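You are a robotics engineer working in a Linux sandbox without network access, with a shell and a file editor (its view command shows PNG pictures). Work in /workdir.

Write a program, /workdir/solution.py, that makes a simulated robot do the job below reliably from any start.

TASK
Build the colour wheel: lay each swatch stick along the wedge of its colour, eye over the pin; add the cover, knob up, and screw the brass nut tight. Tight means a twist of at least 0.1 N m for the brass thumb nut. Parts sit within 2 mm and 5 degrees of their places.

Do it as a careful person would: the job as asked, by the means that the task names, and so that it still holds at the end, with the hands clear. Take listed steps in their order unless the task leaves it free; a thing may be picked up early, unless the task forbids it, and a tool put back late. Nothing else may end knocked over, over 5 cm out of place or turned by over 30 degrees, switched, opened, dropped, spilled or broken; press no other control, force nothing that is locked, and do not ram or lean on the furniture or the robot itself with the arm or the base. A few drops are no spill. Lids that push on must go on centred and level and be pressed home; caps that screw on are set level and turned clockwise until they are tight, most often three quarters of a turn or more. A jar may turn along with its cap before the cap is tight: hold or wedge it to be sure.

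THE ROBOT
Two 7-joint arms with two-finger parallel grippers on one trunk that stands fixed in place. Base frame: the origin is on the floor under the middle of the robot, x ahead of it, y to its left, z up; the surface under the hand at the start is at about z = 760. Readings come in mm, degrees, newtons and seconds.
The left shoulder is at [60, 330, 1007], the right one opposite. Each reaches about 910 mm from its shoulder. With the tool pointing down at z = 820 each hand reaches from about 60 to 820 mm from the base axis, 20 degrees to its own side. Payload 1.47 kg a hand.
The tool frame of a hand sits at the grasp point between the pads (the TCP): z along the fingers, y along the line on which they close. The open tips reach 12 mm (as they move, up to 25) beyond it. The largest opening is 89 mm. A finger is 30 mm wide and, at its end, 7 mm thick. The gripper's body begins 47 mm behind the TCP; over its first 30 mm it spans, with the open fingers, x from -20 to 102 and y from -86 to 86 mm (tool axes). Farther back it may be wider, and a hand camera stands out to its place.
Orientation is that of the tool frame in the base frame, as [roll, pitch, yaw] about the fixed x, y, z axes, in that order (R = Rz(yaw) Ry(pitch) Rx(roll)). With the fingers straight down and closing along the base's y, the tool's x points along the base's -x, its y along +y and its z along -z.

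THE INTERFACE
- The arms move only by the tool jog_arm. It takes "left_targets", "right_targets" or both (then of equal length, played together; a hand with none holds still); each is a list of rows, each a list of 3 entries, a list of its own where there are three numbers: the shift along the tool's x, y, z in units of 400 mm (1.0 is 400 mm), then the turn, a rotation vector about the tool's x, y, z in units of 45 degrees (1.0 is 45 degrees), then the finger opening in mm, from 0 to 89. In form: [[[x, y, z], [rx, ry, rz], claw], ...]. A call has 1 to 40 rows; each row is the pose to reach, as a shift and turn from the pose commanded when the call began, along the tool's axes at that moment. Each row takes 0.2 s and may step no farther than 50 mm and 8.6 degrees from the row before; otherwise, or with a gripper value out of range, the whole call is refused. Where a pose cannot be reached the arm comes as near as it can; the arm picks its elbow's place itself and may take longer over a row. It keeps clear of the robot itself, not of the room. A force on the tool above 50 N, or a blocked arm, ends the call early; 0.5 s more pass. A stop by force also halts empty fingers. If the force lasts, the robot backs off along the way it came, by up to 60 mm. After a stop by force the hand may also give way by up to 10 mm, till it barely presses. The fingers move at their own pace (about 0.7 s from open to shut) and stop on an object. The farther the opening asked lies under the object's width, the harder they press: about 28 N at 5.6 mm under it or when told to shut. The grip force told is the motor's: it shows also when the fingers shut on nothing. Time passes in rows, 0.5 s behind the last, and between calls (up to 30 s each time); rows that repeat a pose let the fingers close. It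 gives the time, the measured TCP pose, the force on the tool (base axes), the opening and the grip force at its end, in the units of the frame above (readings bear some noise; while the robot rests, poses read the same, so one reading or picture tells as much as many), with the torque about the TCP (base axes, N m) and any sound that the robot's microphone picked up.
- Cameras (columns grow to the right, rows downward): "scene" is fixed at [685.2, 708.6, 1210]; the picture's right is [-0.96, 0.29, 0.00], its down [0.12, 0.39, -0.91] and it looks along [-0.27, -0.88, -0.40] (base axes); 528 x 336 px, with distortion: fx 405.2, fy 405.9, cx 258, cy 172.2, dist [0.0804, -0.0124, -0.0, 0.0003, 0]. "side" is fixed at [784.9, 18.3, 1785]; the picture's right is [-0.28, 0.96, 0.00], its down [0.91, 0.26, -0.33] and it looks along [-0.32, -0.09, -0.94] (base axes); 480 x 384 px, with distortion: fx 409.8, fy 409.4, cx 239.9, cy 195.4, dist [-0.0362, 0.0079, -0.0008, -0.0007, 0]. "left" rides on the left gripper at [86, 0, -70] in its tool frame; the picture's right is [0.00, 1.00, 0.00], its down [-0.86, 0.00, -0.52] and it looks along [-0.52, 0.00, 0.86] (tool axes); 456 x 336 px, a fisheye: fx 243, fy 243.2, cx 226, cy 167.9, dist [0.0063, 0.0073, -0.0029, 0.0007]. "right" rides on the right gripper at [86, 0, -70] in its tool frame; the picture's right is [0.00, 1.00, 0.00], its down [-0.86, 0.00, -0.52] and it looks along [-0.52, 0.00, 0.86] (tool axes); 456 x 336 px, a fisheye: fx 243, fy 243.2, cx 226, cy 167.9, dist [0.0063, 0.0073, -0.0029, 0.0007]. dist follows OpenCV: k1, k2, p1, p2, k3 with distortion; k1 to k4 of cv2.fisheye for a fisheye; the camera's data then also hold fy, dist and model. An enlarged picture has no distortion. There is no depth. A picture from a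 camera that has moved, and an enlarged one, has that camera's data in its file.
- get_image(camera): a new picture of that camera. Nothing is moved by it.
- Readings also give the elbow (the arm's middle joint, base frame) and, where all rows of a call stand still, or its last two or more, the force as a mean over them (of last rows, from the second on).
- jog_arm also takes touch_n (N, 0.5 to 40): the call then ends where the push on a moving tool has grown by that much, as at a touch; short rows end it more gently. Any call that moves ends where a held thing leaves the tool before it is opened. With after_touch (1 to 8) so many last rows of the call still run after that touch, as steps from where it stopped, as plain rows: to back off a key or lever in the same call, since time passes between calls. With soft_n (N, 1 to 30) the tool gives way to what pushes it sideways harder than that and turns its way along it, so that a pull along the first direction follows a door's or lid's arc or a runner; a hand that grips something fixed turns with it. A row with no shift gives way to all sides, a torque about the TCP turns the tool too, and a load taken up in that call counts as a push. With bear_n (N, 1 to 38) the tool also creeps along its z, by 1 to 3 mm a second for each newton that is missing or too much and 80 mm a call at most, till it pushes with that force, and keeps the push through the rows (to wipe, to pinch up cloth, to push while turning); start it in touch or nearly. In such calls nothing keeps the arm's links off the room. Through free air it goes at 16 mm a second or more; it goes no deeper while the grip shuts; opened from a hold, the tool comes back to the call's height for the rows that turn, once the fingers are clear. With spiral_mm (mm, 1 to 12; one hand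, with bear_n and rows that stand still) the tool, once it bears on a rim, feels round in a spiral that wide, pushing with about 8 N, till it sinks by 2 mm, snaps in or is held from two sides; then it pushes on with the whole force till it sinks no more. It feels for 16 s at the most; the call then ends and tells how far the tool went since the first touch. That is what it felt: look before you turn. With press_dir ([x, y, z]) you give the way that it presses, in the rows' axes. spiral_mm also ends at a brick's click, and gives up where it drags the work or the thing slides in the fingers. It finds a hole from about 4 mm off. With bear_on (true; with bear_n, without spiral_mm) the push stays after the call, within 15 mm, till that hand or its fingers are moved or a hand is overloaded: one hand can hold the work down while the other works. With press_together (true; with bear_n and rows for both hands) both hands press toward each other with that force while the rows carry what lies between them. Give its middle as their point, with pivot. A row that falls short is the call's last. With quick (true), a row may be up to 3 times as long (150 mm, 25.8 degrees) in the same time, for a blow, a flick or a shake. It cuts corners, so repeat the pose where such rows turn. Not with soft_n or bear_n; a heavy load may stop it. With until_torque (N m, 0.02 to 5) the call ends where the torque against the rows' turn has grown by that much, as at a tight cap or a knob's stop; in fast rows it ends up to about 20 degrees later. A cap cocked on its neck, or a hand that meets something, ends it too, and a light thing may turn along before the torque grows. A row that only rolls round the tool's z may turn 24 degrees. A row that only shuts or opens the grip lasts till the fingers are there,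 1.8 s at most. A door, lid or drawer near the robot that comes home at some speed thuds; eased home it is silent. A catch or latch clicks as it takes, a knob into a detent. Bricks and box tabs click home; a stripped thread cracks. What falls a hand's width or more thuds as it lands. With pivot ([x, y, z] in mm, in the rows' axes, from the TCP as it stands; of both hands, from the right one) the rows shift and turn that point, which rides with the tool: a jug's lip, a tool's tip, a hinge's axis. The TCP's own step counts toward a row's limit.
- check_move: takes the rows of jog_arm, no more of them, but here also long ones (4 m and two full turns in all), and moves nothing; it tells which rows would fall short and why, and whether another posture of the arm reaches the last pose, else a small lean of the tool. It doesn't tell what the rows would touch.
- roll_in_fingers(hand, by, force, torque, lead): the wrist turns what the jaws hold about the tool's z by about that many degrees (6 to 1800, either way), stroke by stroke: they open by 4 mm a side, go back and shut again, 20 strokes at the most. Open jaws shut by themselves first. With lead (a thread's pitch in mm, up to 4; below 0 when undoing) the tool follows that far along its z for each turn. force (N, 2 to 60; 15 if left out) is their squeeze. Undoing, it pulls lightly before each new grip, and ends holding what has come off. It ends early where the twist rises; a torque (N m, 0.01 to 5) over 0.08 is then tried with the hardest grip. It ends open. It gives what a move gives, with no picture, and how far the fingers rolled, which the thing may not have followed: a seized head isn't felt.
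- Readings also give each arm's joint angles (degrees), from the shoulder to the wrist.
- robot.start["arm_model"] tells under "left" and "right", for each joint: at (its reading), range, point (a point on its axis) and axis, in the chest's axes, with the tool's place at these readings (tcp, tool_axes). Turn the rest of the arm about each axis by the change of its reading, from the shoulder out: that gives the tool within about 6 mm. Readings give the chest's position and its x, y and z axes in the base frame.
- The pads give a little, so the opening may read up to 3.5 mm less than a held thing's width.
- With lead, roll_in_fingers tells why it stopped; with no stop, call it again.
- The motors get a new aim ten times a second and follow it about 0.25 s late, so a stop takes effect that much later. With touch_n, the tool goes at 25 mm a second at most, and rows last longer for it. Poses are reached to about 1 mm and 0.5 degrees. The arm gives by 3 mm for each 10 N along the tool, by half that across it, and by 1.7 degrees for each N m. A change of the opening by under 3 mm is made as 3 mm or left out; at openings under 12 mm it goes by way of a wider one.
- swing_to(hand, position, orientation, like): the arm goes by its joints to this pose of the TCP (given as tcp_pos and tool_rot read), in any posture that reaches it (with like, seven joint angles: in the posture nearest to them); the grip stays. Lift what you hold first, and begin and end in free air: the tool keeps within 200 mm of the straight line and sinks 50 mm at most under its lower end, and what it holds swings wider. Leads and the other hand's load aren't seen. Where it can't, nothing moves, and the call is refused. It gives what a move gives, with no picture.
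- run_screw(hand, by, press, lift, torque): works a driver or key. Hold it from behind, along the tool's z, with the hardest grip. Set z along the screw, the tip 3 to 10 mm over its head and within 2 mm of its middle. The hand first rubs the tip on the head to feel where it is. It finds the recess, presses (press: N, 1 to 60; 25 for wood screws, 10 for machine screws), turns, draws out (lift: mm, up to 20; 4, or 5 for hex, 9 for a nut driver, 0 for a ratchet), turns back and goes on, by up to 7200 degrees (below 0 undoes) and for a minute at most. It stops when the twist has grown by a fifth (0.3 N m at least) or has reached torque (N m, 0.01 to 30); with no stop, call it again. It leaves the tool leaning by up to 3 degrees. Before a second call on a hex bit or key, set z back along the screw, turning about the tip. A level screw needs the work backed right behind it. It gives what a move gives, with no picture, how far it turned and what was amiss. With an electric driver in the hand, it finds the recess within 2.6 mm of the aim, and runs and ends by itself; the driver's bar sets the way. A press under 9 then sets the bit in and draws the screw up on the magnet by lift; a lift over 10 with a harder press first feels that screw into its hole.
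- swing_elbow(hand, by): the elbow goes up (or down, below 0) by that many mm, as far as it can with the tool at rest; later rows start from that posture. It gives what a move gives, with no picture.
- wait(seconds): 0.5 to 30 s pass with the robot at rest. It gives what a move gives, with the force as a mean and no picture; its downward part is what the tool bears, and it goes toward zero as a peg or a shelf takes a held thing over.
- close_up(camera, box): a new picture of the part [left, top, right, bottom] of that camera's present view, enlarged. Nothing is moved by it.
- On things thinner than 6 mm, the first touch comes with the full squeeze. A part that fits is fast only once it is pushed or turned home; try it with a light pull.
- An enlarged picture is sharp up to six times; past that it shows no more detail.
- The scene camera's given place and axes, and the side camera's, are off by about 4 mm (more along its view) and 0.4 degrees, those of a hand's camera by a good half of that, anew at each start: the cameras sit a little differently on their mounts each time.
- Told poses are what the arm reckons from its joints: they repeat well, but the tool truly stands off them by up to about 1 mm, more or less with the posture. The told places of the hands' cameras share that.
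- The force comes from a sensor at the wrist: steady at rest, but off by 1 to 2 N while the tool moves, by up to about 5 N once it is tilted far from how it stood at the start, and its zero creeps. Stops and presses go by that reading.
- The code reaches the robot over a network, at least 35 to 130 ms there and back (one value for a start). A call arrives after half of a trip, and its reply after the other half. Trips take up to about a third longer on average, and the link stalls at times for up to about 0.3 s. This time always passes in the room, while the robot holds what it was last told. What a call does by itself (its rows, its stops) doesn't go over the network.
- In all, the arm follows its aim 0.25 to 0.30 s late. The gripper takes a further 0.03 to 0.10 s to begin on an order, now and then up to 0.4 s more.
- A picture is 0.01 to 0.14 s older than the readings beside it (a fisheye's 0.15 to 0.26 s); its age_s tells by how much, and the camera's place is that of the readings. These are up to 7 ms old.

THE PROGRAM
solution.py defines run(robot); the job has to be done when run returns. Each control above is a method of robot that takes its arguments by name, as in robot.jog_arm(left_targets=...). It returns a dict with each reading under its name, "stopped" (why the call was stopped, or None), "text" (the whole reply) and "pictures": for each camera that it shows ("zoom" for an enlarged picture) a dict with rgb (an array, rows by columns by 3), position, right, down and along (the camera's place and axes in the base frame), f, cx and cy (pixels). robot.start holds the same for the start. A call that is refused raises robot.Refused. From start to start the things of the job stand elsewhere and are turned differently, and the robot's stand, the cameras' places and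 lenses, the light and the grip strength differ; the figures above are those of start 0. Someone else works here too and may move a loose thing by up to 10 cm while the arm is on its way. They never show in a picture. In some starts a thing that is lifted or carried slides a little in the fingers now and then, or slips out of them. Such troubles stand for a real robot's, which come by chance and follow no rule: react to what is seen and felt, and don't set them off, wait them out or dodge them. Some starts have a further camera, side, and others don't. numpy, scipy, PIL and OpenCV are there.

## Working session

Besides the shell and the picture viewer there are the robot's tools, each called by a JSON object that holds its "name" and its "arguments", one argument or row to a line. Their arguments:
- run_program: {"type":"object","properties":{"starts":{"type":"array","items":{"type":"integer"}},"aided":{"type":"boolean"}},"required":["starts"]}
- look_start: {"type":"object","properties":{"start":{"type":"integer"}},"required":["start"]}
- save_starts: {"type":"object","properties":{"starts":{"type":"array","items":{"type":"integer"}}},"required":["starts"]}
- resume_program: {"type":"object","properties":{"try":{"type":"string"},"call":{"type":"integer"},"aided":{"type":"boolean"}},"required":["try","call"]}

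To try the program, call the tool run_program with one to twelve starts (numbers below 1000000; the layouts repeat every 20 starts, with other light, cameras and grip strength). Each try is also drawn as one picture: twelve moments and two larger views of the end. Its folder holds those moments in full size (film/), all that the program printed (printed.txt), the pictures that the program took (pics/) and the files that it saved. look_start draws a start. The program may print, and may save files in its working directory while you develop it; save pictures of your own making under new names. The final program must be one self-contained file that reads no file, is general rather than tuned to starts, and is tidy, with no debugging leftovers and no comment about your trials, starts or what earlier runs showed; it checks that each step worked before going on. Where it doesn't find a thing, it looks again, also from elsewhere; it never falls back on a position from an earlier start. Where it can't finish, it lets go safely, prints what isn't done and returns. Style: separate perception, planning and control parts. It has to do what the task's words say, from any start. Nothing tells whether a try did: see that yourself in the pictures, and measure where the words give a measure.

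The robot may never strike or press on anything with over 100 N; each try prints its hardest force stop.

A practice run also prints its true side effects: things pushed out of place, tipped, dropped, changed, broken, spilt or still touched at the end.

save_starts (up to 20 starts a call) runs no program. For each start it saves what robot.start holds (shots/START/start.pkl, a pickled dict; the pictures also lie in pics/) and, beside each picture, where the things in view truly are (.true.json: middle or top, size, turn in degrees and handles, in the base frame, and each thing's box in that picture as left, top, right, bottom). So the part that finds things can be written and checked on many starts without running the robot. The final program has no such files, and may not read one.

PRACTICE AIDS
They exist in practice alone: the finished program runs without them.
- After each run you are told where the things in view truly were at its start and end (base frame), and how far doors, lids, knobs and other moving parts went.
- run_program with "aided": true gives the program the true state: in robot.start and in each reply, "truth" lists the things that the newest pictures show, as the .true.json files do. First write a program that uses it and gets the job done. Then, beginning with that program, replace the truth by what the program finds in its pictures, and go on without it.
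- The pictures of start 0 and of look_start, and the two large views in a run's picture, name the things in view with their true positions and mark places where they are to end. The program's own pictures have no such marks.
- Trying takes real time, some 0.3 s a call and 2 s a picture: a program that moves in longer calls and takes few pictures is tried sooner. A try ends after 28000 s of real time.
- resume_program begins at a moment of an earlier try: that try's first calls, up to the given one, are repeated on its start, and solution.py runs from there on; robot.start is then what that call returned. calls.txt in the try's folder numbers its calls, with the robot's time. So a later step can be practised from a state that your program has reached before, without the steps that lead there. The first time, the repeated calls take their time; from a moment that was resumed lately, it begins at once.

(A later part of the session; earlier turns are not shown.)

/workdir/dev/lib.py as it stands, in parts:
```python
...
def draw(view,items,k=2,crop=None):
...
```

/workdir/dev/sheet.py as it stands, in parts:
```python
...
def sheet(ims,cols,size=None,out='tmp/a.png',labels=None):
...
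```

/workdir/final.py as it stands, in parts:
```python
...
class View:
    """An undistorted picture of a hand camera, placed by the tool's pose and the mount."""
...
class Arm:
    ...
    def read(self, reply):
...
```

```bash
cd /workdir; wc runs/014_start1/trace.txt; head -330 runs/014_start1/trace.txt | cut -c1-170
```

```text
  632  5129 29467 runs/014_start1/trace.txt
   mount [ 86.17   0.87 -73.44] 0.99
   mount [ 85.38  -0.94 -68.91] 0.96
#9 survey False
     v1 wheel sup 0.71 286 [ 578.17 -166.97  779.73] yaw -99.71 tilt 0.0
     v2 wheel sup 0.7 286 [ 580.68 -166.34  779.73] yaw -100.09 tilt 0.0
     v3 wheel sup 0.72 100 [ 581.78 -166.22  779.92] yaw -99.58 tilt 0.0
   sticks 12 {'white': (544, 134, 132), 'green': (533, 14, 133), 'yellow': (579, -338, 115), 'orange': (540, 94, 103), 'purple': (557, -414, 85), 'pink': (529, -26, 118),
#18 lay_stick yellow right cost 2
     v4 stick sup 0.82 106 [ 579.11 -338.98  778.28] yaw 163.72 tilt 0.46
#20 take stick lean 15 tip [55.6 -0.  -1.7]
     lower left -0.32 F [0.  0.2 0.4]
     grip 14.9 F [0.1 0.2 0.8]
     v5 wheel sup 0.98 195 [ 580.87 -167.43  779.89] yaw -99.55 tilt 0.1
     v5 held sup 0.82 92 d [ 0.07 -0.39 -1.25 -0.1  -0.59  0.83]
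     v6 wheel sup 0.99 150 [ 580.69 -167.39  779.71] yaw -99.49 tilt 0.17
     v6 held sup 0.77 92 d [-0.14  0.13  1.51 -0.12  1.51 -0.11]
     v7 wheel sup 0.99 145 [ 580.77 -167.46  779.66] yaw -99.52 tilt 0.2
     v7 held sup 0.78 92 d [-0.01  0.03  0.43 -0.    0.64 -0.12]
     lower left 0.95 F [0.1 0.  0.8]
     v8 wheel sup 0.99 121 [ 580.66 -167.6   779.6 ] yaw -99.49 tilt 0.24
     v8 seated yellow True
     v9 wheel sup 0.99 171 [ 580.95 -167.59  779.59] yaw -99.51 tilt 0.29
     v9 seated yellow True
#35 lay_stick green right cost 18
     v10 stick sup 0.95 106 [534.43  12.53 777.71] yaw 174.62 tilt 0.03
#37 take stick lean 15 tip [55.6 -0.  -1.7]
     lower left -1.01 F [0.1 0.  0.2]
     grip 14.9 F [0.  0.1 0.3]
     v11 wheel sup 0.99 201 [ 581.19 -167.74  779.65] yaw -99.52 tilt 0.24
     v11 held sup 0.79 93 d [-0.08  0.47 -0.02  0.02  0.72  0.88]
     v12 wheel sup 0.99 138 [ 580.87 -167.82  779.56] yaw -99.57 tilt 0.27
     v12 held sup 0.85 92 d [-0.15 -0.01  0.93 -0.04  0.76 -0.  ]
     lower left 0.74 F [0.2 0.1 1.2]
     v13 wheel sup 0.99 121 [ 581.13 -167.85  779.46] yaw -99.54 tilt 0.29
     v13 seated green True
     v14 wheel sup 0.99 175 [ 581.01 -167.58  779.78] yaw -99.52 tilt 0.33
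     v14 seated green True
#50 lay_stick orange right cost 22
     v15 stick sup 0.95 106 [541.92  92.2  777.78] yaw 174.6 tilt 0.01
#52 take stick lean 15 tip [55.6 -0.  -1.7]
     lower left 0.17 F [0.  0.3 0.2]
     grip 14.9 F [-0.1  0.2  0.1]
     v16 wheel sup 0.99 200 [ 580.75 -167.19  779.87] yaw -99.52 tilt 0.26
     v16 held sup 0.75 92 d [-0.31 -0.67  0.65 -0.02  1.16  1.39]
     v17 wheel sup 0.99 139 [ 580.73 -167.65  779.72] yaw -99.56 tilt 0.3
     v17 held sup 0.89 92 d [-0.   -0.01  0.39 -0.16  0.61  0.03]
     lower left 0.44 F [-0.4 -0.6  0.6]
     v18 wheel sup 1.0 125 [ 580.68 -167.4   779.53] yaw -99.57 tilt 0.32
     v18 seated orange True
     v19 wheel sup 0.99 170 [ 580.65 -167.14  779.52] yaw -99.54 tilt 0.35
     v19 seated orange True
#65 lay_stick teal right cost 36
     v20 stick sup 0.95 106 [ 522.97 -530.82  779.32] yaw 163.77 tilt 1.61
#67 take stick lean 15 tip [55.6 -0.  -1.7]
     lower left -0.0 F [0.  0.3 0.3]
     grip 14.9 F [0.1 0.3 0.3]
     v21 wheel sup 0.97 187 [ 580.84 -167.82  779.55] yaw -99.56 tilt 0.19
     v21 held sup 0.71 92 d [-0.19  0.18  0.15  0.01  1.04  0.12]
     v22 wheel sup 0.99 137 [ 580.82 -167.97  779.85] yaw -99.56 tilt 0.21
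     v22 held sup 0.89 92 d [-0.02  0.04  0.09  0.03  0.15 -0.22]
     lower left 0.46 F [-0.3 -0.1  1.1]
     v23 wheel sup 0.99 123 [ 580.79 -168.    779.41] yaw -99.52 tilt 0.26
     v23 seated teal True
     v24 wheel sup 0.99 168 [ 580.85 -168.    779.65] yaw -99.56 tilt 0.26
     v24 seated teal True
#80 lay_stick red right cost 39
     v25 stick sup 0.89 106 [ 545.47 -454.11  778.46] yaw 163.79 tilt 0.75
#82 take stick lean 15 tip [55.6 -0.  -1.7]
     lower left -0.18 F [-0.2 -0.1  0.3]
     grip 14.9 F [-0.2  0.   0.4]
   #87 jog_arm stopped in row 12 (right hand): the held thing left the tool; the commanded pose is now the measured one
   SETBACK in lay_stick the right arm was stopped: stopped in row 12 (right hand): the held thing left the tool; the commanded pose is now the measured one
#87 let_go 
#88 survey False
     v26 wheel sup 0.72 286 [ 581.58 -166.43  779.73] yaw -99.53 tilt 0.0
     v27 wheel sup 0.7 103 [ 581.55 -166.33  779.93] yaw -99.5 tilt 0.0
     v29 wheel sup 0.71 286 [ 578.59 -167.25  779.74] yaw -99.54 tilt 0.0
#97 inspect_sticks 
     v30 wheel sup 0.98 286 [ 580.84 -167.42  779.86] yaw -99.49 tilt 0.07
     v30 seated red False
     v30 seated blue False
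     v30 seated purple False
     v30 seated pink False
     v30 seated white False
     v30 seated grey False
     v30 seated black False
     v30 seated brown False
     v31 wheel sup 0.96 286 [ 580.73 -167.11  779.81] yaw -99.47 tilt 0.08
     v31 seated red False
     v31 seated blue False
     v31 seated purple False
     v31 seated pink False
     v31 seated white False
     v31 seated grey False
     v31 seated black False
     v31 seated brown False
   sticks 9 {'white': (545, 133, 26), 'purple': (557, -415, 61), 'pink': (529, -27, 70), 'black': (537, 53, 67), 'brown': (568, -376, 29), 'grey': (534, -491, 38), 'blue'
#102 lay_stick red right cost 39
     v32 stick sup 0.78 106 [ 614.61 -274.15  769.02] yaw -99.65 tilt 2.03
#104 lay_stick red right cost 36
     v33 stick sup 0.84 106 [ 614.47 -274.03  766.6 ] yaw -99.51 tilt 5.17
#106 take stick lean 0 tip [61.  -0.  -1.4]
     lower left -0.2 F [0.4 0.  0.1]
     grip 0.0 F [ 0.3 -0.1  0.1]
   SETBACK in take the stick is not in the fingers
   SETBACK in lay_stick the stick is not in the fingers
#109 let_go 
#110 survey False
     v34 wheel sup 0.72 286 [ 581.41 -166.47  779.72] yaw -99.53 tilt 0.0
     v35 wheel sup 0.72 100 [ 581.09 -166.01  779.93] yaw -100.05 tilt 0.0
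     v37 wheel sup 0.71 286 [ 578.58 -167.02  779.74] yaw -99.48 tilt 0.0
#119 inspect_sticks 
     v38 wheel sup 0.96 286 [ 581.08 -167.39  780.07] yaw -99.48 tilt 0.07
     v38 seated red False
     v38 seated blue False
     v38 seated purple False
     v38 seated pink False
     v38 seated white False
     v38 seated grey False
     v38 seated black False
     v38 seated brown False
     v39 wheel sup 0.95 286 [ 580.84 -167.26  779.82] yaw -99.54 tilt 0.08
     v39 seated red False
     v39 seated blue False
     v39 seated purple False
     v39 seated pink False
     v39 seated white False
     v39 seated grey False
     v39 seated black False
     v39 seated brown False
   sticks 8 {'purple': (557, -415, 87), 'black': (537, 54, 105), 'white': (545, 133, 100), 'brown': (568, -376, 36), 'blue': (549, 173, 105), 'grey': (535, -492, 72), 'pi
#124 lay_stick red right cost 39
     v40 stick sup 0.8 106 [ 667.33 -248.53  764.22] yaw -108.22 tilt 2.06
#126 lay_stick red right cost 36
     v41 stick sup 0.82 106 [ 667.47 -248.74  763.39] yaw -108.18 tilt 1.84
#128 take stick lean 0 tip [61.  -0.  -1.4]
     lower left 0.37 F [ 0.6 -0.4  1.4]
     grip 14.9 F [ 0.3 -0.1  0.2]
     v42 wheel sup 0.97 160 [ 580.85 -167.24  779.83] yaw -99.54 tilt 0.12
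     v42 held sup 0.82 106 d [ 0.06  0.06 -0.16 -0.14 -0.31  0.29]
     v43 wheel sup 0.99 131 [ 580.75 -167.57  779.92] yaw -99.57 tilt 0.16
     v43 held sup 0.86 104 d [-0.23  0.01  0.87  0.02  0.65  0.  ]
     v44 wheel sup 0.98 130 [ 580.7  -167.39  779.78] yaw -99.57 tilt 0.19
     v44 held sup 0.83 106 d [-0.    0.03  0.14  0.02  0.12 -0.01]
     lower left 0.32 F [ 0.6 -0.4  2.3]
     v45 wheel sup 0.99 122 [ 580.73 -167.49  779.56] yaw -99.61 tilt 0.24
     v45 seated red True
     v46 wheel sup 0.98 161 [ 580.44 -167.43  779.71] yaw -99.55 tilt 0.26
     v46 seated red True
#143 lay_stick blue left cost 16
     v47 stick sup 0.98 106 [548.59 172.01 777.57] yaw 174.47 tilt 0.34
#146 take stick lean 15 tip [55.6 -0.  -1.7]
     lower left 0.06 F [-0.2 -0.1  0.1]
     grip 14.9 F [-0.4  0.2  0.2]
     v48 wheel sup 0.97 177 [ 579.94 -167.81  779.1 ] yaw -99.76 tilt 0.1
     v48 held sup 0.76 92 d [ 1.16 -0.23 -0.1   0.01  0.04 -1.13]
     v49 wheel sup 0.99 132 [ 579.79 -167.78  779.15] yaw -99.77 tilt 0.2
     v49 held sup 0.85 94 d [-0.08 -0.07  0.47  0.01  0.46  0.15]
     v50 wheel sup 0.99 130 [ 580.14 -167.87  779.1 ] yaw -99.68 tilt 0.28
     v50 held sup 0.87 94 d [ 0.   -0.04  0.25  0.01  0.32  0.13]
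     lower left 0.79 F [-1.4  0.2  2. ]
     v51 wheel sup 0.99 115 [ 580.08 -168.14  778.91] yaw -99.75 tilt 0.33
     v51 seated blue True
     v52 wheel sup 0.99 154 [ 580.16 -167.92  779.11] yaw -99.76 tilt 0.37
     v52 seated blue True
#161 move_wheel [ 580. -168.] 90
     v53 wheel sup 0.97 254 [ 580.35 -167.32  779.98] yaw -99.6 tilt 0.11
     lower left 0.4 F [ 0.4 -0.1  0.3]
     grip 5.5 F [-0.1 -0.2  0.4]
     v54 wheel sup 0.94 275 [ 580.41 -167.28  779.71] yaw 84.77 tilt 0.04
#171 lay_stick white right cost 5
     v55 stick sup 0.94 106 [545.61 132.21 777.76] yaw 174.62 tilt 0.21
#173 take stick lean 15 tip [55.6 -0.  -1.7]
     lower left -0.37 F [ 0.7 -0.2  0. ]
     grip 14.9 F [ 0.5 -0.2  0.2]
     v56 wheel sup 0.98 173 [ 580.73 -166.68  779.81] yaw 84.76 tilt 0.07
     v56 held sup 0.59 94 d [-0.13  0.75  4.06 -0.12  5.52 -0.97]
     v57 wheel sup 0.99 109 [ 580.86 -166.92  779.89] yaw 84.74 tilt 0.15
     v57 held sup 0.88 94 d [ 0.69 -0.09 -5.17  0.1  -5.95  0.04]
     v58 wheel sup 0.99 117 [ 580.65 -166.75  779.79] yaw 84.82 tilt 0.23
     v58 held sup 0.62 94 d [-0.02 -0.17 -2.47  0.07  1.05  0.11]
     v59 wheel sup 0.99 121 [ 580.51 -166.69  779.57] yaw 84.8 tilt 0.3
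     v59 held sup 0.78 90 d [ 0.08  0.19  1.71 -0.11 -2.06 -0.04]
     v60 wheel sup 0.99 121 [ 580.89 -166.8   779.61] yaw 84.81 tilt 0.3
     v60 held sup 0.68 92 d [ 0.01 -0.17  0.19  0.04  0.36  0.07]
     lower left -0.26 F [ 0.5 -0.2  0. ]
     v61 wheel sup 1.0 96 [ 580.95 -166.63  779.87] yaw 84.74 tilt 0.35
     v61 seated white False
     v62 wheel sup 0.99 127 [ 580.86 -166.76  779.71] yaw 84.76 tilt 0.36
     v62 held sup 0.74 92 d [ 0.13 -0.33  6.22 -0.02  6.22  0.23]
     v63 wheel sup 1.0 108 [ 580.52 -166.81  779.6 ] yaw 84.79 tilt 0.4
     v63 held sup 0.83 94 d [ 0.05 -0.05 -0.44  0.03 -0.16  0.23]
     lower left 0.02 F [ 0.6 -0.3  0.3]
     v64 wheel sup 1.0 96 [ 580.62 -166.56  779.4 ] yaw 84.8 tilt 0.42
     v64 seated white True
     v65 wheel sup 0.98 143 [ 580.69 -166.73  779.64] yaw 84.8 tilt 0.41
     v65 seated white True
#198 lay_stick grey right cost 15
     v66 stick sup 0.85 106 [ 534.44 -492.41  778.16] yaw 163.78 tilt 0.25
#200 take stick lean 15 tip [55.6 -0.  -1.7]
     lower left -0.92 F [ 0.4 -0.3  0.3]
     grip 14.9 F [ 0.4 -0.3  0.6]
     v67 wheel sup 0.98 170 [ 580.42 -167.16  779.82] yaw 84.74 tilt 0.35
     v67 held sup 0.8 92 d [ 0.15  0.42 -1.51  0.07 -0.81 -0.04]
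     v68 wheel sup 0.99 117 [ 580.86 -167.04  779.85] yaw 84.74 tilt 0.35
     v68 held sup 0.88 92 d [-0.07  0.    0.95  0.04  1.07  0.03]
     v69 wheel sup 0.99 121 [ 580.64 -167.2   779.62] yaw 84.74 tilt 0.36
     v69 held sup 0.88 92 d [-0.08 -0.02  0.91  0.    1.04  0.09]
     v70 wheel sup 0.99 113 [ 580.65 -166.73  779.46] yaw 84.78 tilt 0.39
     v70 held sup 0.89 92 d [-0.02  0.03  0.35  0.01  0.35 -0.17]
     lower left 0.05 F [ 0.7 -0.3  1.1]
     v71 wheel sup 0.99 93 [ 580.79 -166.76  778.63] yaw 84.76 tilt 0.42
     v71 seated grey True
     v72 wheel sup 0.97 145 [ 580.75 -167.12  779.5 ] yaw 84.74 tilt 0.38
     v72 seated grey True
#217 lay_stick pink right cost 25
     v73 stick sup 0.96 106 [530.76 -27.16 777.94] yaw 174.62 tilt 0.0
#219 take stick lean 15 tip [55.6 -0.  -1.7]
     lower left 0.82 F [ 0.6 -0.2  0.1]
     grip 14.9 F [ 0.6 -0.1  0.2]
     v74 wheel sup 0.99 170 [ 580.38 -166.34  779.8 ] yaw 84.82 tilt 0.35
     v74 held sup 0.78 92 d [ 0.24 -0.21  0.68 -0.02  0.37  0.49]
     v75 wheel sup 1.0 117 [ 580.63 -166.51  779.89] yaw 84.76 tilt 0.36
     v75 held sup 0.89 92 d [-0.09  0.07  1.12 -0.1   1.21  0.05]
     v76 wheel sup 0.99 112 [ 580.81 -166.73  779.6 ] yaw 84.74 tilt 0.38
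     v76 held sup 0.9 93 d [-0.02  0.02  0.33 -0.05  0.26  0.03]
     v77 wheel sup 1.0 117 [ 580.9  -166.8   779.58] yaw 84.75 tilt 0.39
     v77 held sup 0.9 92 d [ 0.04  0.03 -0.46  0.03 -0.39 -0.06]
     lower left 0.47 F [ 1.  -0.5  0.6]
     v78 wheel sup 0.99 94 [ 580.63 -166.68  779.57] yaw 84.71 tilt 0.39
     v78 seated pink True
     v79 wheel sup 0.99 149 [ 580.52 -166.68  779.66] yaw 84.75 tilt 0.41
     v79 seated pink True
#236 lay_stick black right cost 34
     v80 stick sup 0.97 106 [538.23  52.48 777.75] yaw 174.61 tilt 0.33
#238 take stick lean 15 tip [55.6 -0.  -1.7]
     lower left -0.02 F [ 0.3 -0.5  0.4]
     grip 14.9 F [ 0.3 -0.4  0.4]
     v81 wheel sup 0.97 173 [ 580.78 -166.85  779.68] yaw 84.75 tilt 0.22
     v81 held sup 0.69 92 d [-0.08  0.42  0.87  0.05  0.8  -0.76]
     v82 wheel sup 0.99 119 [ 580.56 -167.35  779.59] yaw 84.74 tilt 0.21
     v82 held sup 0.85 92 d [-0.01  0.03  0.5   0.05  0.66 -0.17]
     lower left 0.2 F [0.  0.  0.6]
     v83 wheel sup 0.99 103 [ 580.61 -167.25  779.77] yaw 84.77 tilt 0.25
     v83 seated black True
     v84 wheel sup 0.99 147 [ 580.78 -167.18  779.61] yaw 84.78 tilt 0.26
     v84 seated black True
#251 lay_stick purple right cost 42
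     v85 stick sup 0.84 106 [ 556.74 -415.74  779.8 ] yaw 163.73 tilt 1.52
#253 take stick lean 15 tip [55.6 -0.  -1.7]
     lower left 0.01 F [ 0.4 -0.3  0.2]
     grip 14.9 F [ 0.4 -0.3  0.3]
     v86 wheel sup 0.98 174 [ 580.31 -166.38  779.77] yaw 84.76 tilt 0.21
     v86 held sup 0.75 93 d [ 0.01  0.53  0.48 -0.01  1.9  -0.63]
     v87 wheel sup 0.99 117 [ 580.66 -166.48  779.88] yaw 84.76 tilt 0.23
     v87 held sup 0.82 93 d [-0.01 -0.07 -0.03 -0.01 -0.11  0.21]
     v88 wheel sup 0.99 120 [ 580.57 -166.69  779.67] yaw 84.77 tilt 0.26
     v88 held sup 0.82 93 d [-0.03 -0.    0.07 -0.02  0.01  0.  ]
     lower left 0.15 F [ 1.  -1.1  0.6]
     v89 wheel sup 0.99 104 [ 580.49 -166.6   779.59] yaw 84.7 tilt 0.29
     v89 seated purple True
     v90 wheel sup 0.99 148 [ 580.5  -166.42  779.68] yaw 84.72 tilt 0.3
     v90 seated purple True
#268 lay_stick brown right cost 49
     v91 stick sup 0.91 106 [ 567.99 -377.47  778.31] yaw 163.71 tilt 0.61
#270 take stick lean 15 tip [55.6 -0.  -1.7]
     lower left -0.48 F [ 0.5 -0.3  0.6]
     grip 14.9 F [ 0.6 -0.3  0.6]
     v92 wheel sup 0.95 178 [ 580.76 -167.25  779.84] yaw 84.76 tilt 0.11
     v92 held sup 0.69 93 d [-0.27  0.73  0.84  0.01  1.68 -0.73]
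     v93 wheel sup 0.99 130 [ 580.64 -167.18  779.76] yaw 84.73 tilt 0.03
     v93 held sup 0.89 92 d [ 0.    0.01 -0.41  0.02 -0.6  -0.15]
     lower left 0.92 F [ 0.3 -0.5  1.1]
     v94 wheel sup 0.99 115 [ 580.43 -167.11  779.76] yaw 84.74 tilt 0.1
     v94 seated brown True
     v95 wheel sup 0.99 153 [ 580.55 -167.13  779.96] yaw 84.71 tilt 0.14
     v95 seated brown True
#283 move_wheel [ 581. -167.] -105
     v96 wheel sup 0.98 271 [ 581.08 -167.37  780.03] yaw 84.71 tilt 0.15
     lower left -1.45 F [ 0.5 -0.5  0.3]
     grip 5.5 F [ 0.6 -0.6  0.2]
     v97 wheel sup 0.97 270 [ 581.   -167.15  780.05] yaw -109.05 tilt 0.15
#292 inspect_sticks 
     v98 wheel sup 0.98 286 [ 581.15 -167.52  779.81] yaw -109.03 tilt 0.14
#294 add_cover 
     v99 cover sup 0.97 96 [601.28 100.42 766.66] yaw -44.99 tilt 0.11
     v100 cover sup 0.91 96 [601.15 100.15 766.32] yaw -90.02 tilt 0.63
     v99 cover sup 0.87 192 [601.23 100.33 766.91] yaw -0.04 tilt 0.35
#302 take cover lean 0 tip [-0.   0.   8.4]
     lower left -0.53 F [ 0.8 -0.7  0.3]
     grip 28.1 F [ 0.8 -0.5  0.3]
     v102 wheel sup 0.71 226 [ 581.23 -167.47  779.66] yaw -109.05 tilt 0.13
     v102 held sup 0.81 78 d [ 0.29 -0.17  0.7   0.13 -0.05 -0.  ]
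     v103 wheel sup 0.73 222 [ 581.3  -167.64  779.85] yaw -109.06 tilt 0.18
     v103 held sup 0.85 78 d [-0.13 -0.1  -0.13 -0.04  0.03  0.  ]
     lower left 0.86 F [ 0.8 -0.7  1.2]
     v104 wheel sup 0.85 263 [ 581.25 -167.47  780.04] yaw -109.08 tilt 0.15
     v104 height cover 3.46
#314 add_nut 
     v105 nut sup 0.84 108 [ 640.21 -441.79  765.33] yaw 42.5 tilt 23.97
     v106 nut sup 0.88 108 [ 640.32 -440.45  766.52] yaw -44.52 tilt 24.72
     v105 nut sup 0.8 216 [ 640.34 -441.26  763.61] yaw -44.39 tilt 23.65
#320 take nut lean 25 tip [ 7.   4.  10.1]
     lower left 0.34 F [ 0.8 -0.8  0.3]
     grip 25.9 F [ 1.1 -0.5  0.7]
   #324 jog_arm stopped in row 4 (right hand): the held thing left the tool; the commanded pose is now the measured one
   SETBACK in take the right arm was stopped: stopped in row 4 (right hand): the held thing left the tool; the commanded pose is now the measured one
   SETBACK in add_nut the right arm was stopped: stopped in row 4 (right hand): the held thing left the tool; the commanded pose is now the measured one
#324 let_go 
#325 survey False
     v108 wheel sup 0.65 286 [ 581.66 -166.99  779.74] yaw -109.08 tilt 0.0
     v111 wheel sup 0.64 286 [ 579.15 -166.7   779.72] yaw -109.08 tilt 0.0
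#334 add_cover 
#334 add_nut 
     v112 nut NONE
     v113 nut NONE
     v114 nut NONE
     v115 nut NONE
#344 survey False
     v117 wheel sup 0.64 286 [ 578.63 -166.91  779.72] yaw -109.01 tilt 0.0
     v118 wheel sup 0.65 286 [ 582.19 -167.17  779.72] yaw -109.01 tilt 0.0
     v120 nut NONE
     v121 nut NONE
     v122 nut NONE
     v123 nut NONE
#364 survey True
     v125 wheel sup 0.77 143 [ 579.63 -167.24  779.87] yaw -108.86 tilt 0.0
     v126 wheel sup 0.61 202 [ 578.97 -166.57  779.87] yaw -108.92 tilt 0.0
     v128 wheel sup 0.64 189 [ 580.92 -165.18  779.91] yaw -109.62 tilt 0.0
     v129 wheel sup 0.64 286 [ 581.15 -166.92  779.74] yaw -108.75 tilt 0.0
```

View /workdir/runs/014_start1/film.png

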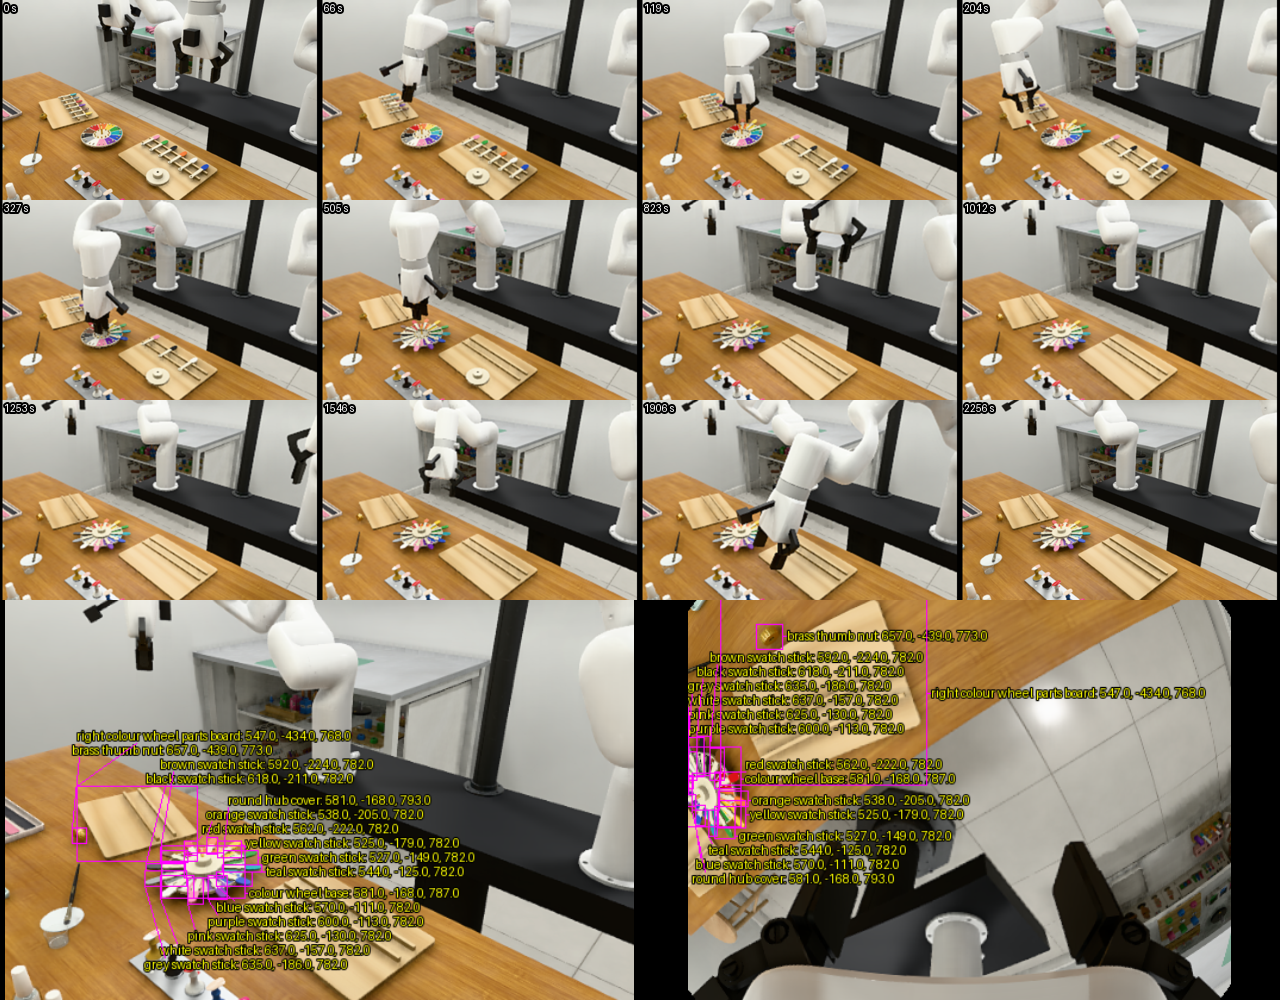

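```bash
cd /workdir && tail -2 runs/014_start1/trace.txt; ls runs/014_start1; sed -n '84,90p;320,326p' runs/014_start1/calls.txt | cut -c1-220
cat >> dev/lib.py <<'E'
def load(run):
    L=pickle.load(open(glob.glob(f'runs/{run:03d}_*/log.pkl')[0],'rb')); return L
def W(e): return View(e['pic'],e['tool'],e['mount'],e['width'])
MODELS=dict(stick=stick_edges,cover=cover_edges,nut=nut_edges,wheel=wheel_edges)
def show(L,idx,cols=3,size=420,fits=True):
    ims=[draw(W(L[i]),[(MODELS[k],p) for k,p in L[i]['fits']] if fits else [],k=1) for i in idx]
    sheet(ims,cols,size,[f'v{i} #{L[i]["call"]}' for i in idx])
E
cat dev/sheet.py; python - <<'E'
exec(open('dev/lib.py').read())
L=load(14)
for i in (32,33,40,41): print(i,L[i]['truth']['red swatch stick'])
for i in (105,107,112): print(i,L[i]['truth']['brass thumb nut'])
show(L,[32,33,41,105,106,107,112,113,114],fits=False)
E
```

```text
#1065 let_go 
END real 1278.54 cpu 311.12
calls.txt
film
film.png
log.pkl
pics
printed.txt
solution.py
trace.txt
84 148.4 s jog_arm
85 150.1 s jog_arm
86 151.5 s jog_arm
87 154.3 s jog_arm
88 155.7 s jog_arm
89 159.6 s jog_arm
90 159.6 s close_up
320 564.4 s close_up
321 565.4 s jog_arm
322 567.0 s jog_arm
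323 568.6 s jog_arm
324 570.1 s jog_arm
325 571.5 s jog_arm
326 575.1 s jog_arm
import sys,pickle,cv2,numpy as np,glob
def logs():
    out={}
    for f in glob.glob('runs/012_start*/log.pkl'):
        out[int(f.split('start')[1].split('/')[0])]=pickle.load(open(f,'rb'))
    return dict(sorted(out.items()))
def sheet(ims,cols,size=None,out='tmp/a.png',labels=None):
    o=[]
    for i,im in enumerate(ims):
        im=np.ascontiguousarray(np.clip(im,0,255).astype(np.uint8))
        if im.ndim==2: im=np.dstack([im]*3)
        im=im[:,:,::-1]
        s=size or 456; c=np.zeros((s,s,3),np.uint8); k=min(s/im.shape[0],s/im.shape[1])
        if k!=1: im=cv2.resize(im,None,fx=k,fy=k,interpolation=cv2.INTER_AREA if k<1 else cv2.INTER_CUBIC)
        c[:min(s,im.shape[0]),:min(s,im.shape[1])]=im[:s,:s]
        if labels: cv2.putText(c,str(labels[i]),(3,14),0,0.5,(0,255,255),1)
        o.append(c)
    while len(o)%cols: o.append(np.zeros_like(o[0]))
    cv2.imwrite(out,np.vstack([np.hstack(o[i:i+cols]) for i in range(0,len(o),cols)]))
if __name__=='__main__':
    tag=sys.argv[1]; cols=int(sys.argv[2]); size=int(sys.argv[3])
    ims=[];lab=[]
    for s,L in logs().items():
        for i,e in enumerate(L):
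            if e['tag']==tag: ims.append(e['pic']['rgb']); lab.append(f'{s}:{i}')
    sheet(ims,cols,size,labels=lab)
32 {'name': 'red swatch stick', 'centre': [609.0, -308.0, 768.0], 'size': [77.0, 15.0, 4.0], 'yaw': -99.0, 'tilt': 171, 'foot_top_z': [760.0, 776.0]}
33 {'name': 'red swatch stick', 'centre': [609.0, -308.0, 768.0], 'size': [77.0, 15.0, 4.0], 'yaw': -99.0, 'tilt': 171, 'foot_top_z': [760.0, 776.0]}
40 {'name': 'red swatch stick', 'centre': [657.0, -281.0, 762.0], 'size': [77.0, 15.0, 4.0], 'yaw': -108.0, 'tilt': 180, 'foot_top_z': [760.0, 764.0]}
41 {'name': 'red swatch stick', 'centre': [657.0, -281.0, 762.0], 'size': [77.0, 15.0, 4.0], 'yaw': -108.0, 'tilt': 180, 'foot_top_z': [760.0, 764.0]}
105 {'name': 'brass thumb nut', 'centre': [643.0, -442.0, 771.0], 'size': [26.0, 26.0, 13.0], 'yaw': 86.0, 'tilt': 23, 'foot_top_z': [759.0, 783.0]}
107 {'name': 'brass thumb nut', 'centre': [643.0, -442.0, 771.0], 'size': [26.0, 26.0, 13.0], 'yaw': 86.0, 'tilt': 23, 'foot_top_z': [759.0, 783.0]}
112 {'name': 'brass thumb nut', 'centre': [657.0, -439.0, 773.0], 'size': [26.0, 26.0, 13.0], 'yaw': 93.0, 'tilt': 90, 'foot_top_z': [759.0, 787.0]}Traceback (most recent call last):
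  File "<stdin>", line 5, in <module>
  File "<string>", line 31, in show
  File "/workdir/dev/sheet.py", line 19, in sheet
    cv2.imwrite(out,np.vstack([np.hstack(o[i:i+cols]) for i in range(0,len(o),cols)]))
    ~~~~~~~~~~~^^^^^^^^^^^^^^^^^^^^^^^^^^^^^^^^^^^^^^^^^^^^^^^^^^^^^^^^^^^^^^^^^^^^^^^
cv2.error: OpenCV(4.12.0) :-1: error: (-5:Bad argument) in function 'imwrite'
> Overload resolution failed:
>  - Expected 'filename' to be a str or path-like object
>  - Expected 'filename' to be a str or path-like object
```

View /workdir/tmp/a.png

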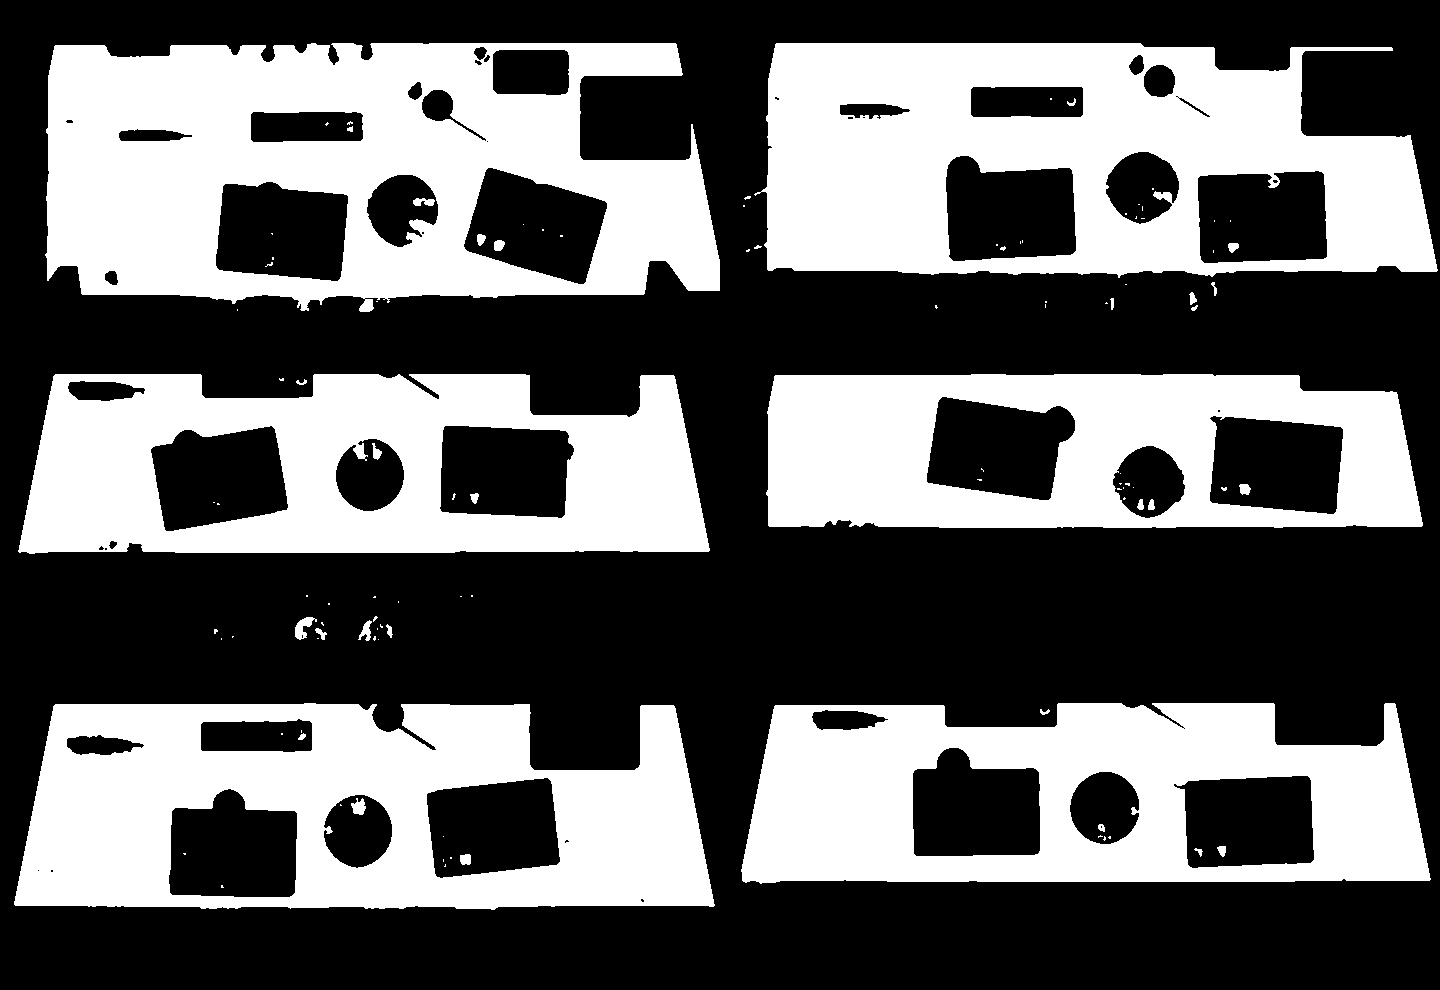

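```bash
cd /workdir && sed -i 's/sheet(ims,cols,size,\[f/sheet(ims,cols,size,labels=[f/' dev/lib.py && python - <<'E'
exec(open('dev/lib.py').read())
L=load(14)
show(L,[25,32,41,105,106,107,112,113,98],fits=False,size=480)
print(L[-1]['truth']['red swatch stick'], L[-1]['truth']['green swatch stick'])
E
```

```text
{'name': 'red swatch stick', 'centre': [562.0, -222.0, 782.0], 'size': [77.0, 15.0, 4.0], 'yaw': -109.0, 'tilt': 180, 'foot_top_z': [780.0, 784.0]} {'name': 'green swatch stick', 'centre': [527.0, -149.0, 782.0], 'size': [77.0, 15.0, 4.0], 'yaw': 161.0, 'tilt': 0, 'foot_top_z': [780.0, 784.0]}
```

View /workdir/tmp/a.png

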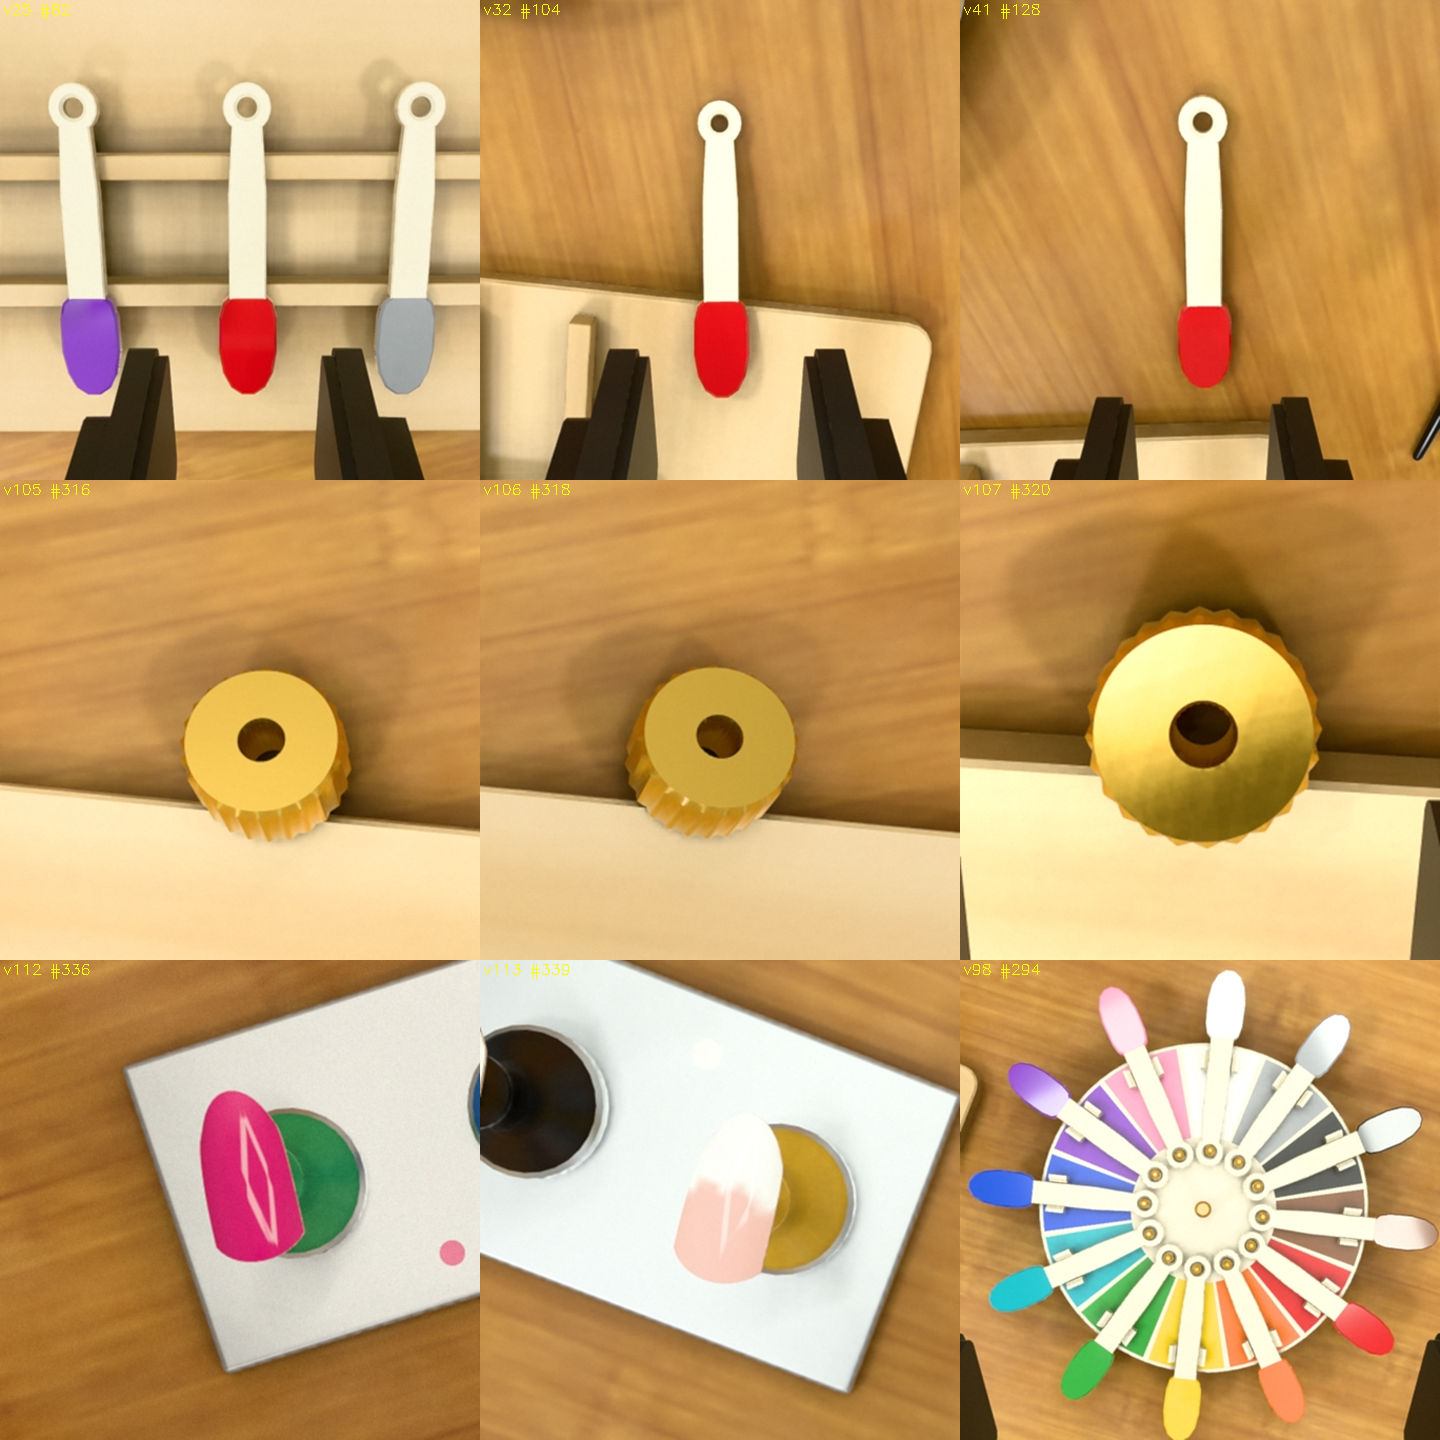

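```bash
cd /workdir && ls runs | tr '\n' ' '; grep -l roll_in runs/*/solution.py | head; for f in $(grep -l "twist at the wrist" runs/*/printed.txt); do echo $f; cut -c1-330 $f | tail -45; done
```

```text
002_start1 003_start0 004_start0 005_start0 006_start0 007_start0 008_start0 009_start0 010_start0 011_start0 012_start1 012_start10 012_start13 012_start15 012_start18 012_start19 012_start2 012_start3 012_start4 012_start5 012_start8 012_start9 013_start1 014_start1 runs/009_start0/solution.py
runs/010_start0/solution.py
runs/013_start1/solution.py
runs/014_start1/solution.py
runs/010_start0/printed.txt
['clock: 329.0', 'right_tcp_pos: [536.4, -110.2, 831.6]', 'right_tool_rot: [-179.6, 0.0, -41.7]', 'right_wrist_force: [-0.1, -0.1, 0.3]', 'right_mean force: [-0.11, -0.21, 0.35]', 'right_ft_torque: [0.02, -0.01, 0.0]', 'right_width: 38.8', 'right_finger_force: 0.0', 'right_joint angles: [23.4, 20.0, 1.3, 114.9, -0.5, 44.8, 66.8]
    [('brass thumb nut', [536.0, -110.0, 809.0], 71.0, 0, [803.0, 816.0]), ('colour wheel base', [536.0, -110.0, 787.0], -74.0, 0, [760.0, 813.0])]
25.5 [-0.22 -0.17  0.43] [0.0, -0.04, 0.0]
0 [-0.34 -0.15  0.53] [0.02, -0.03, 0.09] [-179.6, -0.1, -43.1]
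1 [-0.13 -0.18  0.28] [0.02, 0.02, 0.1] [-179.6, -0.1, -44.8]
2 [-0.1   0.06  0.55] [0.05, -0.08, 0.12] [-179.6, -0.1, -46.1]
    [('brass thumb nut', [536.0, -110.0, 809.0], 68.0, 0, [803.0, 816.0]), ('colour wheel base', [536.0, -110.0, 787.0], -74.0, 0, [760.0, 813.0])]
3 [-0.17 -0.07  0.66] [0.01, 0.09, 0.1] [-179.6, -0.1, -47.6]
4 [-0.04  0.02  0.6 ] [0.05, -0.12, 0.14] [-179.7, -0.1, -49.0]
5 [-0.11 -0.19  0.52] [0.04, -0.1, 0.13] [-179.7, -0.1, -50.8]
    [('brass thumb nut', [536.0, -110.0, 809.0], 65.0, 0, [803.0, 816.0]), ('colour wheel base', [536.0, -110.0, 787.0], -75.0, 0, [760.0, 813.0])]
6 [-0.09 -0.28  0.58] [0.02, -0.07, 0.16] [-179.8, -0.1, -52.1]
7 [-0.02  0.01  0.72] [-0.05, 0.11, 0.13] [-179.6, 0.1, -53.6]
8 [ 0.18 -0.16  0.75] [-0.02, 0.03, 0.14] [-179.6, 0.1, -55.3]
    [('brass thumb nut', [536.0, -110.0, 809.0], 62.0, 0, [803.0, 816.0]), ('colour wheel base', [536.0, -110.0, 787.0], -75.0, 0, [760.0, 813.0])]
9 [-0.05 -0.13  0.89] [0.0, -0.09, 0.16] [-179.6, 0.1, -56.6]
10 [-0.11 -0.07  0.93] [0.01, 0.07, 0.17] [-179.6, 0.1, -58.0]
11 [-0.09 -0.15  0.75] [0.01, 0.06, 0.16] [-179.7, 0.1, -59.5]
    [('brass thumb nut', [536.0, -110.0, 809.0], 60.0, 0, [803.0, 816.0]), ('colour wheel base', [536.0, -110.0, 787.0], -75.0, 0, [760.0, 813.0])]
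    [('brass thumb nut', [536.0, -110.0, 809.0], 60.0, 0, [803.0, 816.0]), ('colour wheel base', [536.0, -110.0, 787.0], -75.0, 0, [760.0, 813.0])]
```

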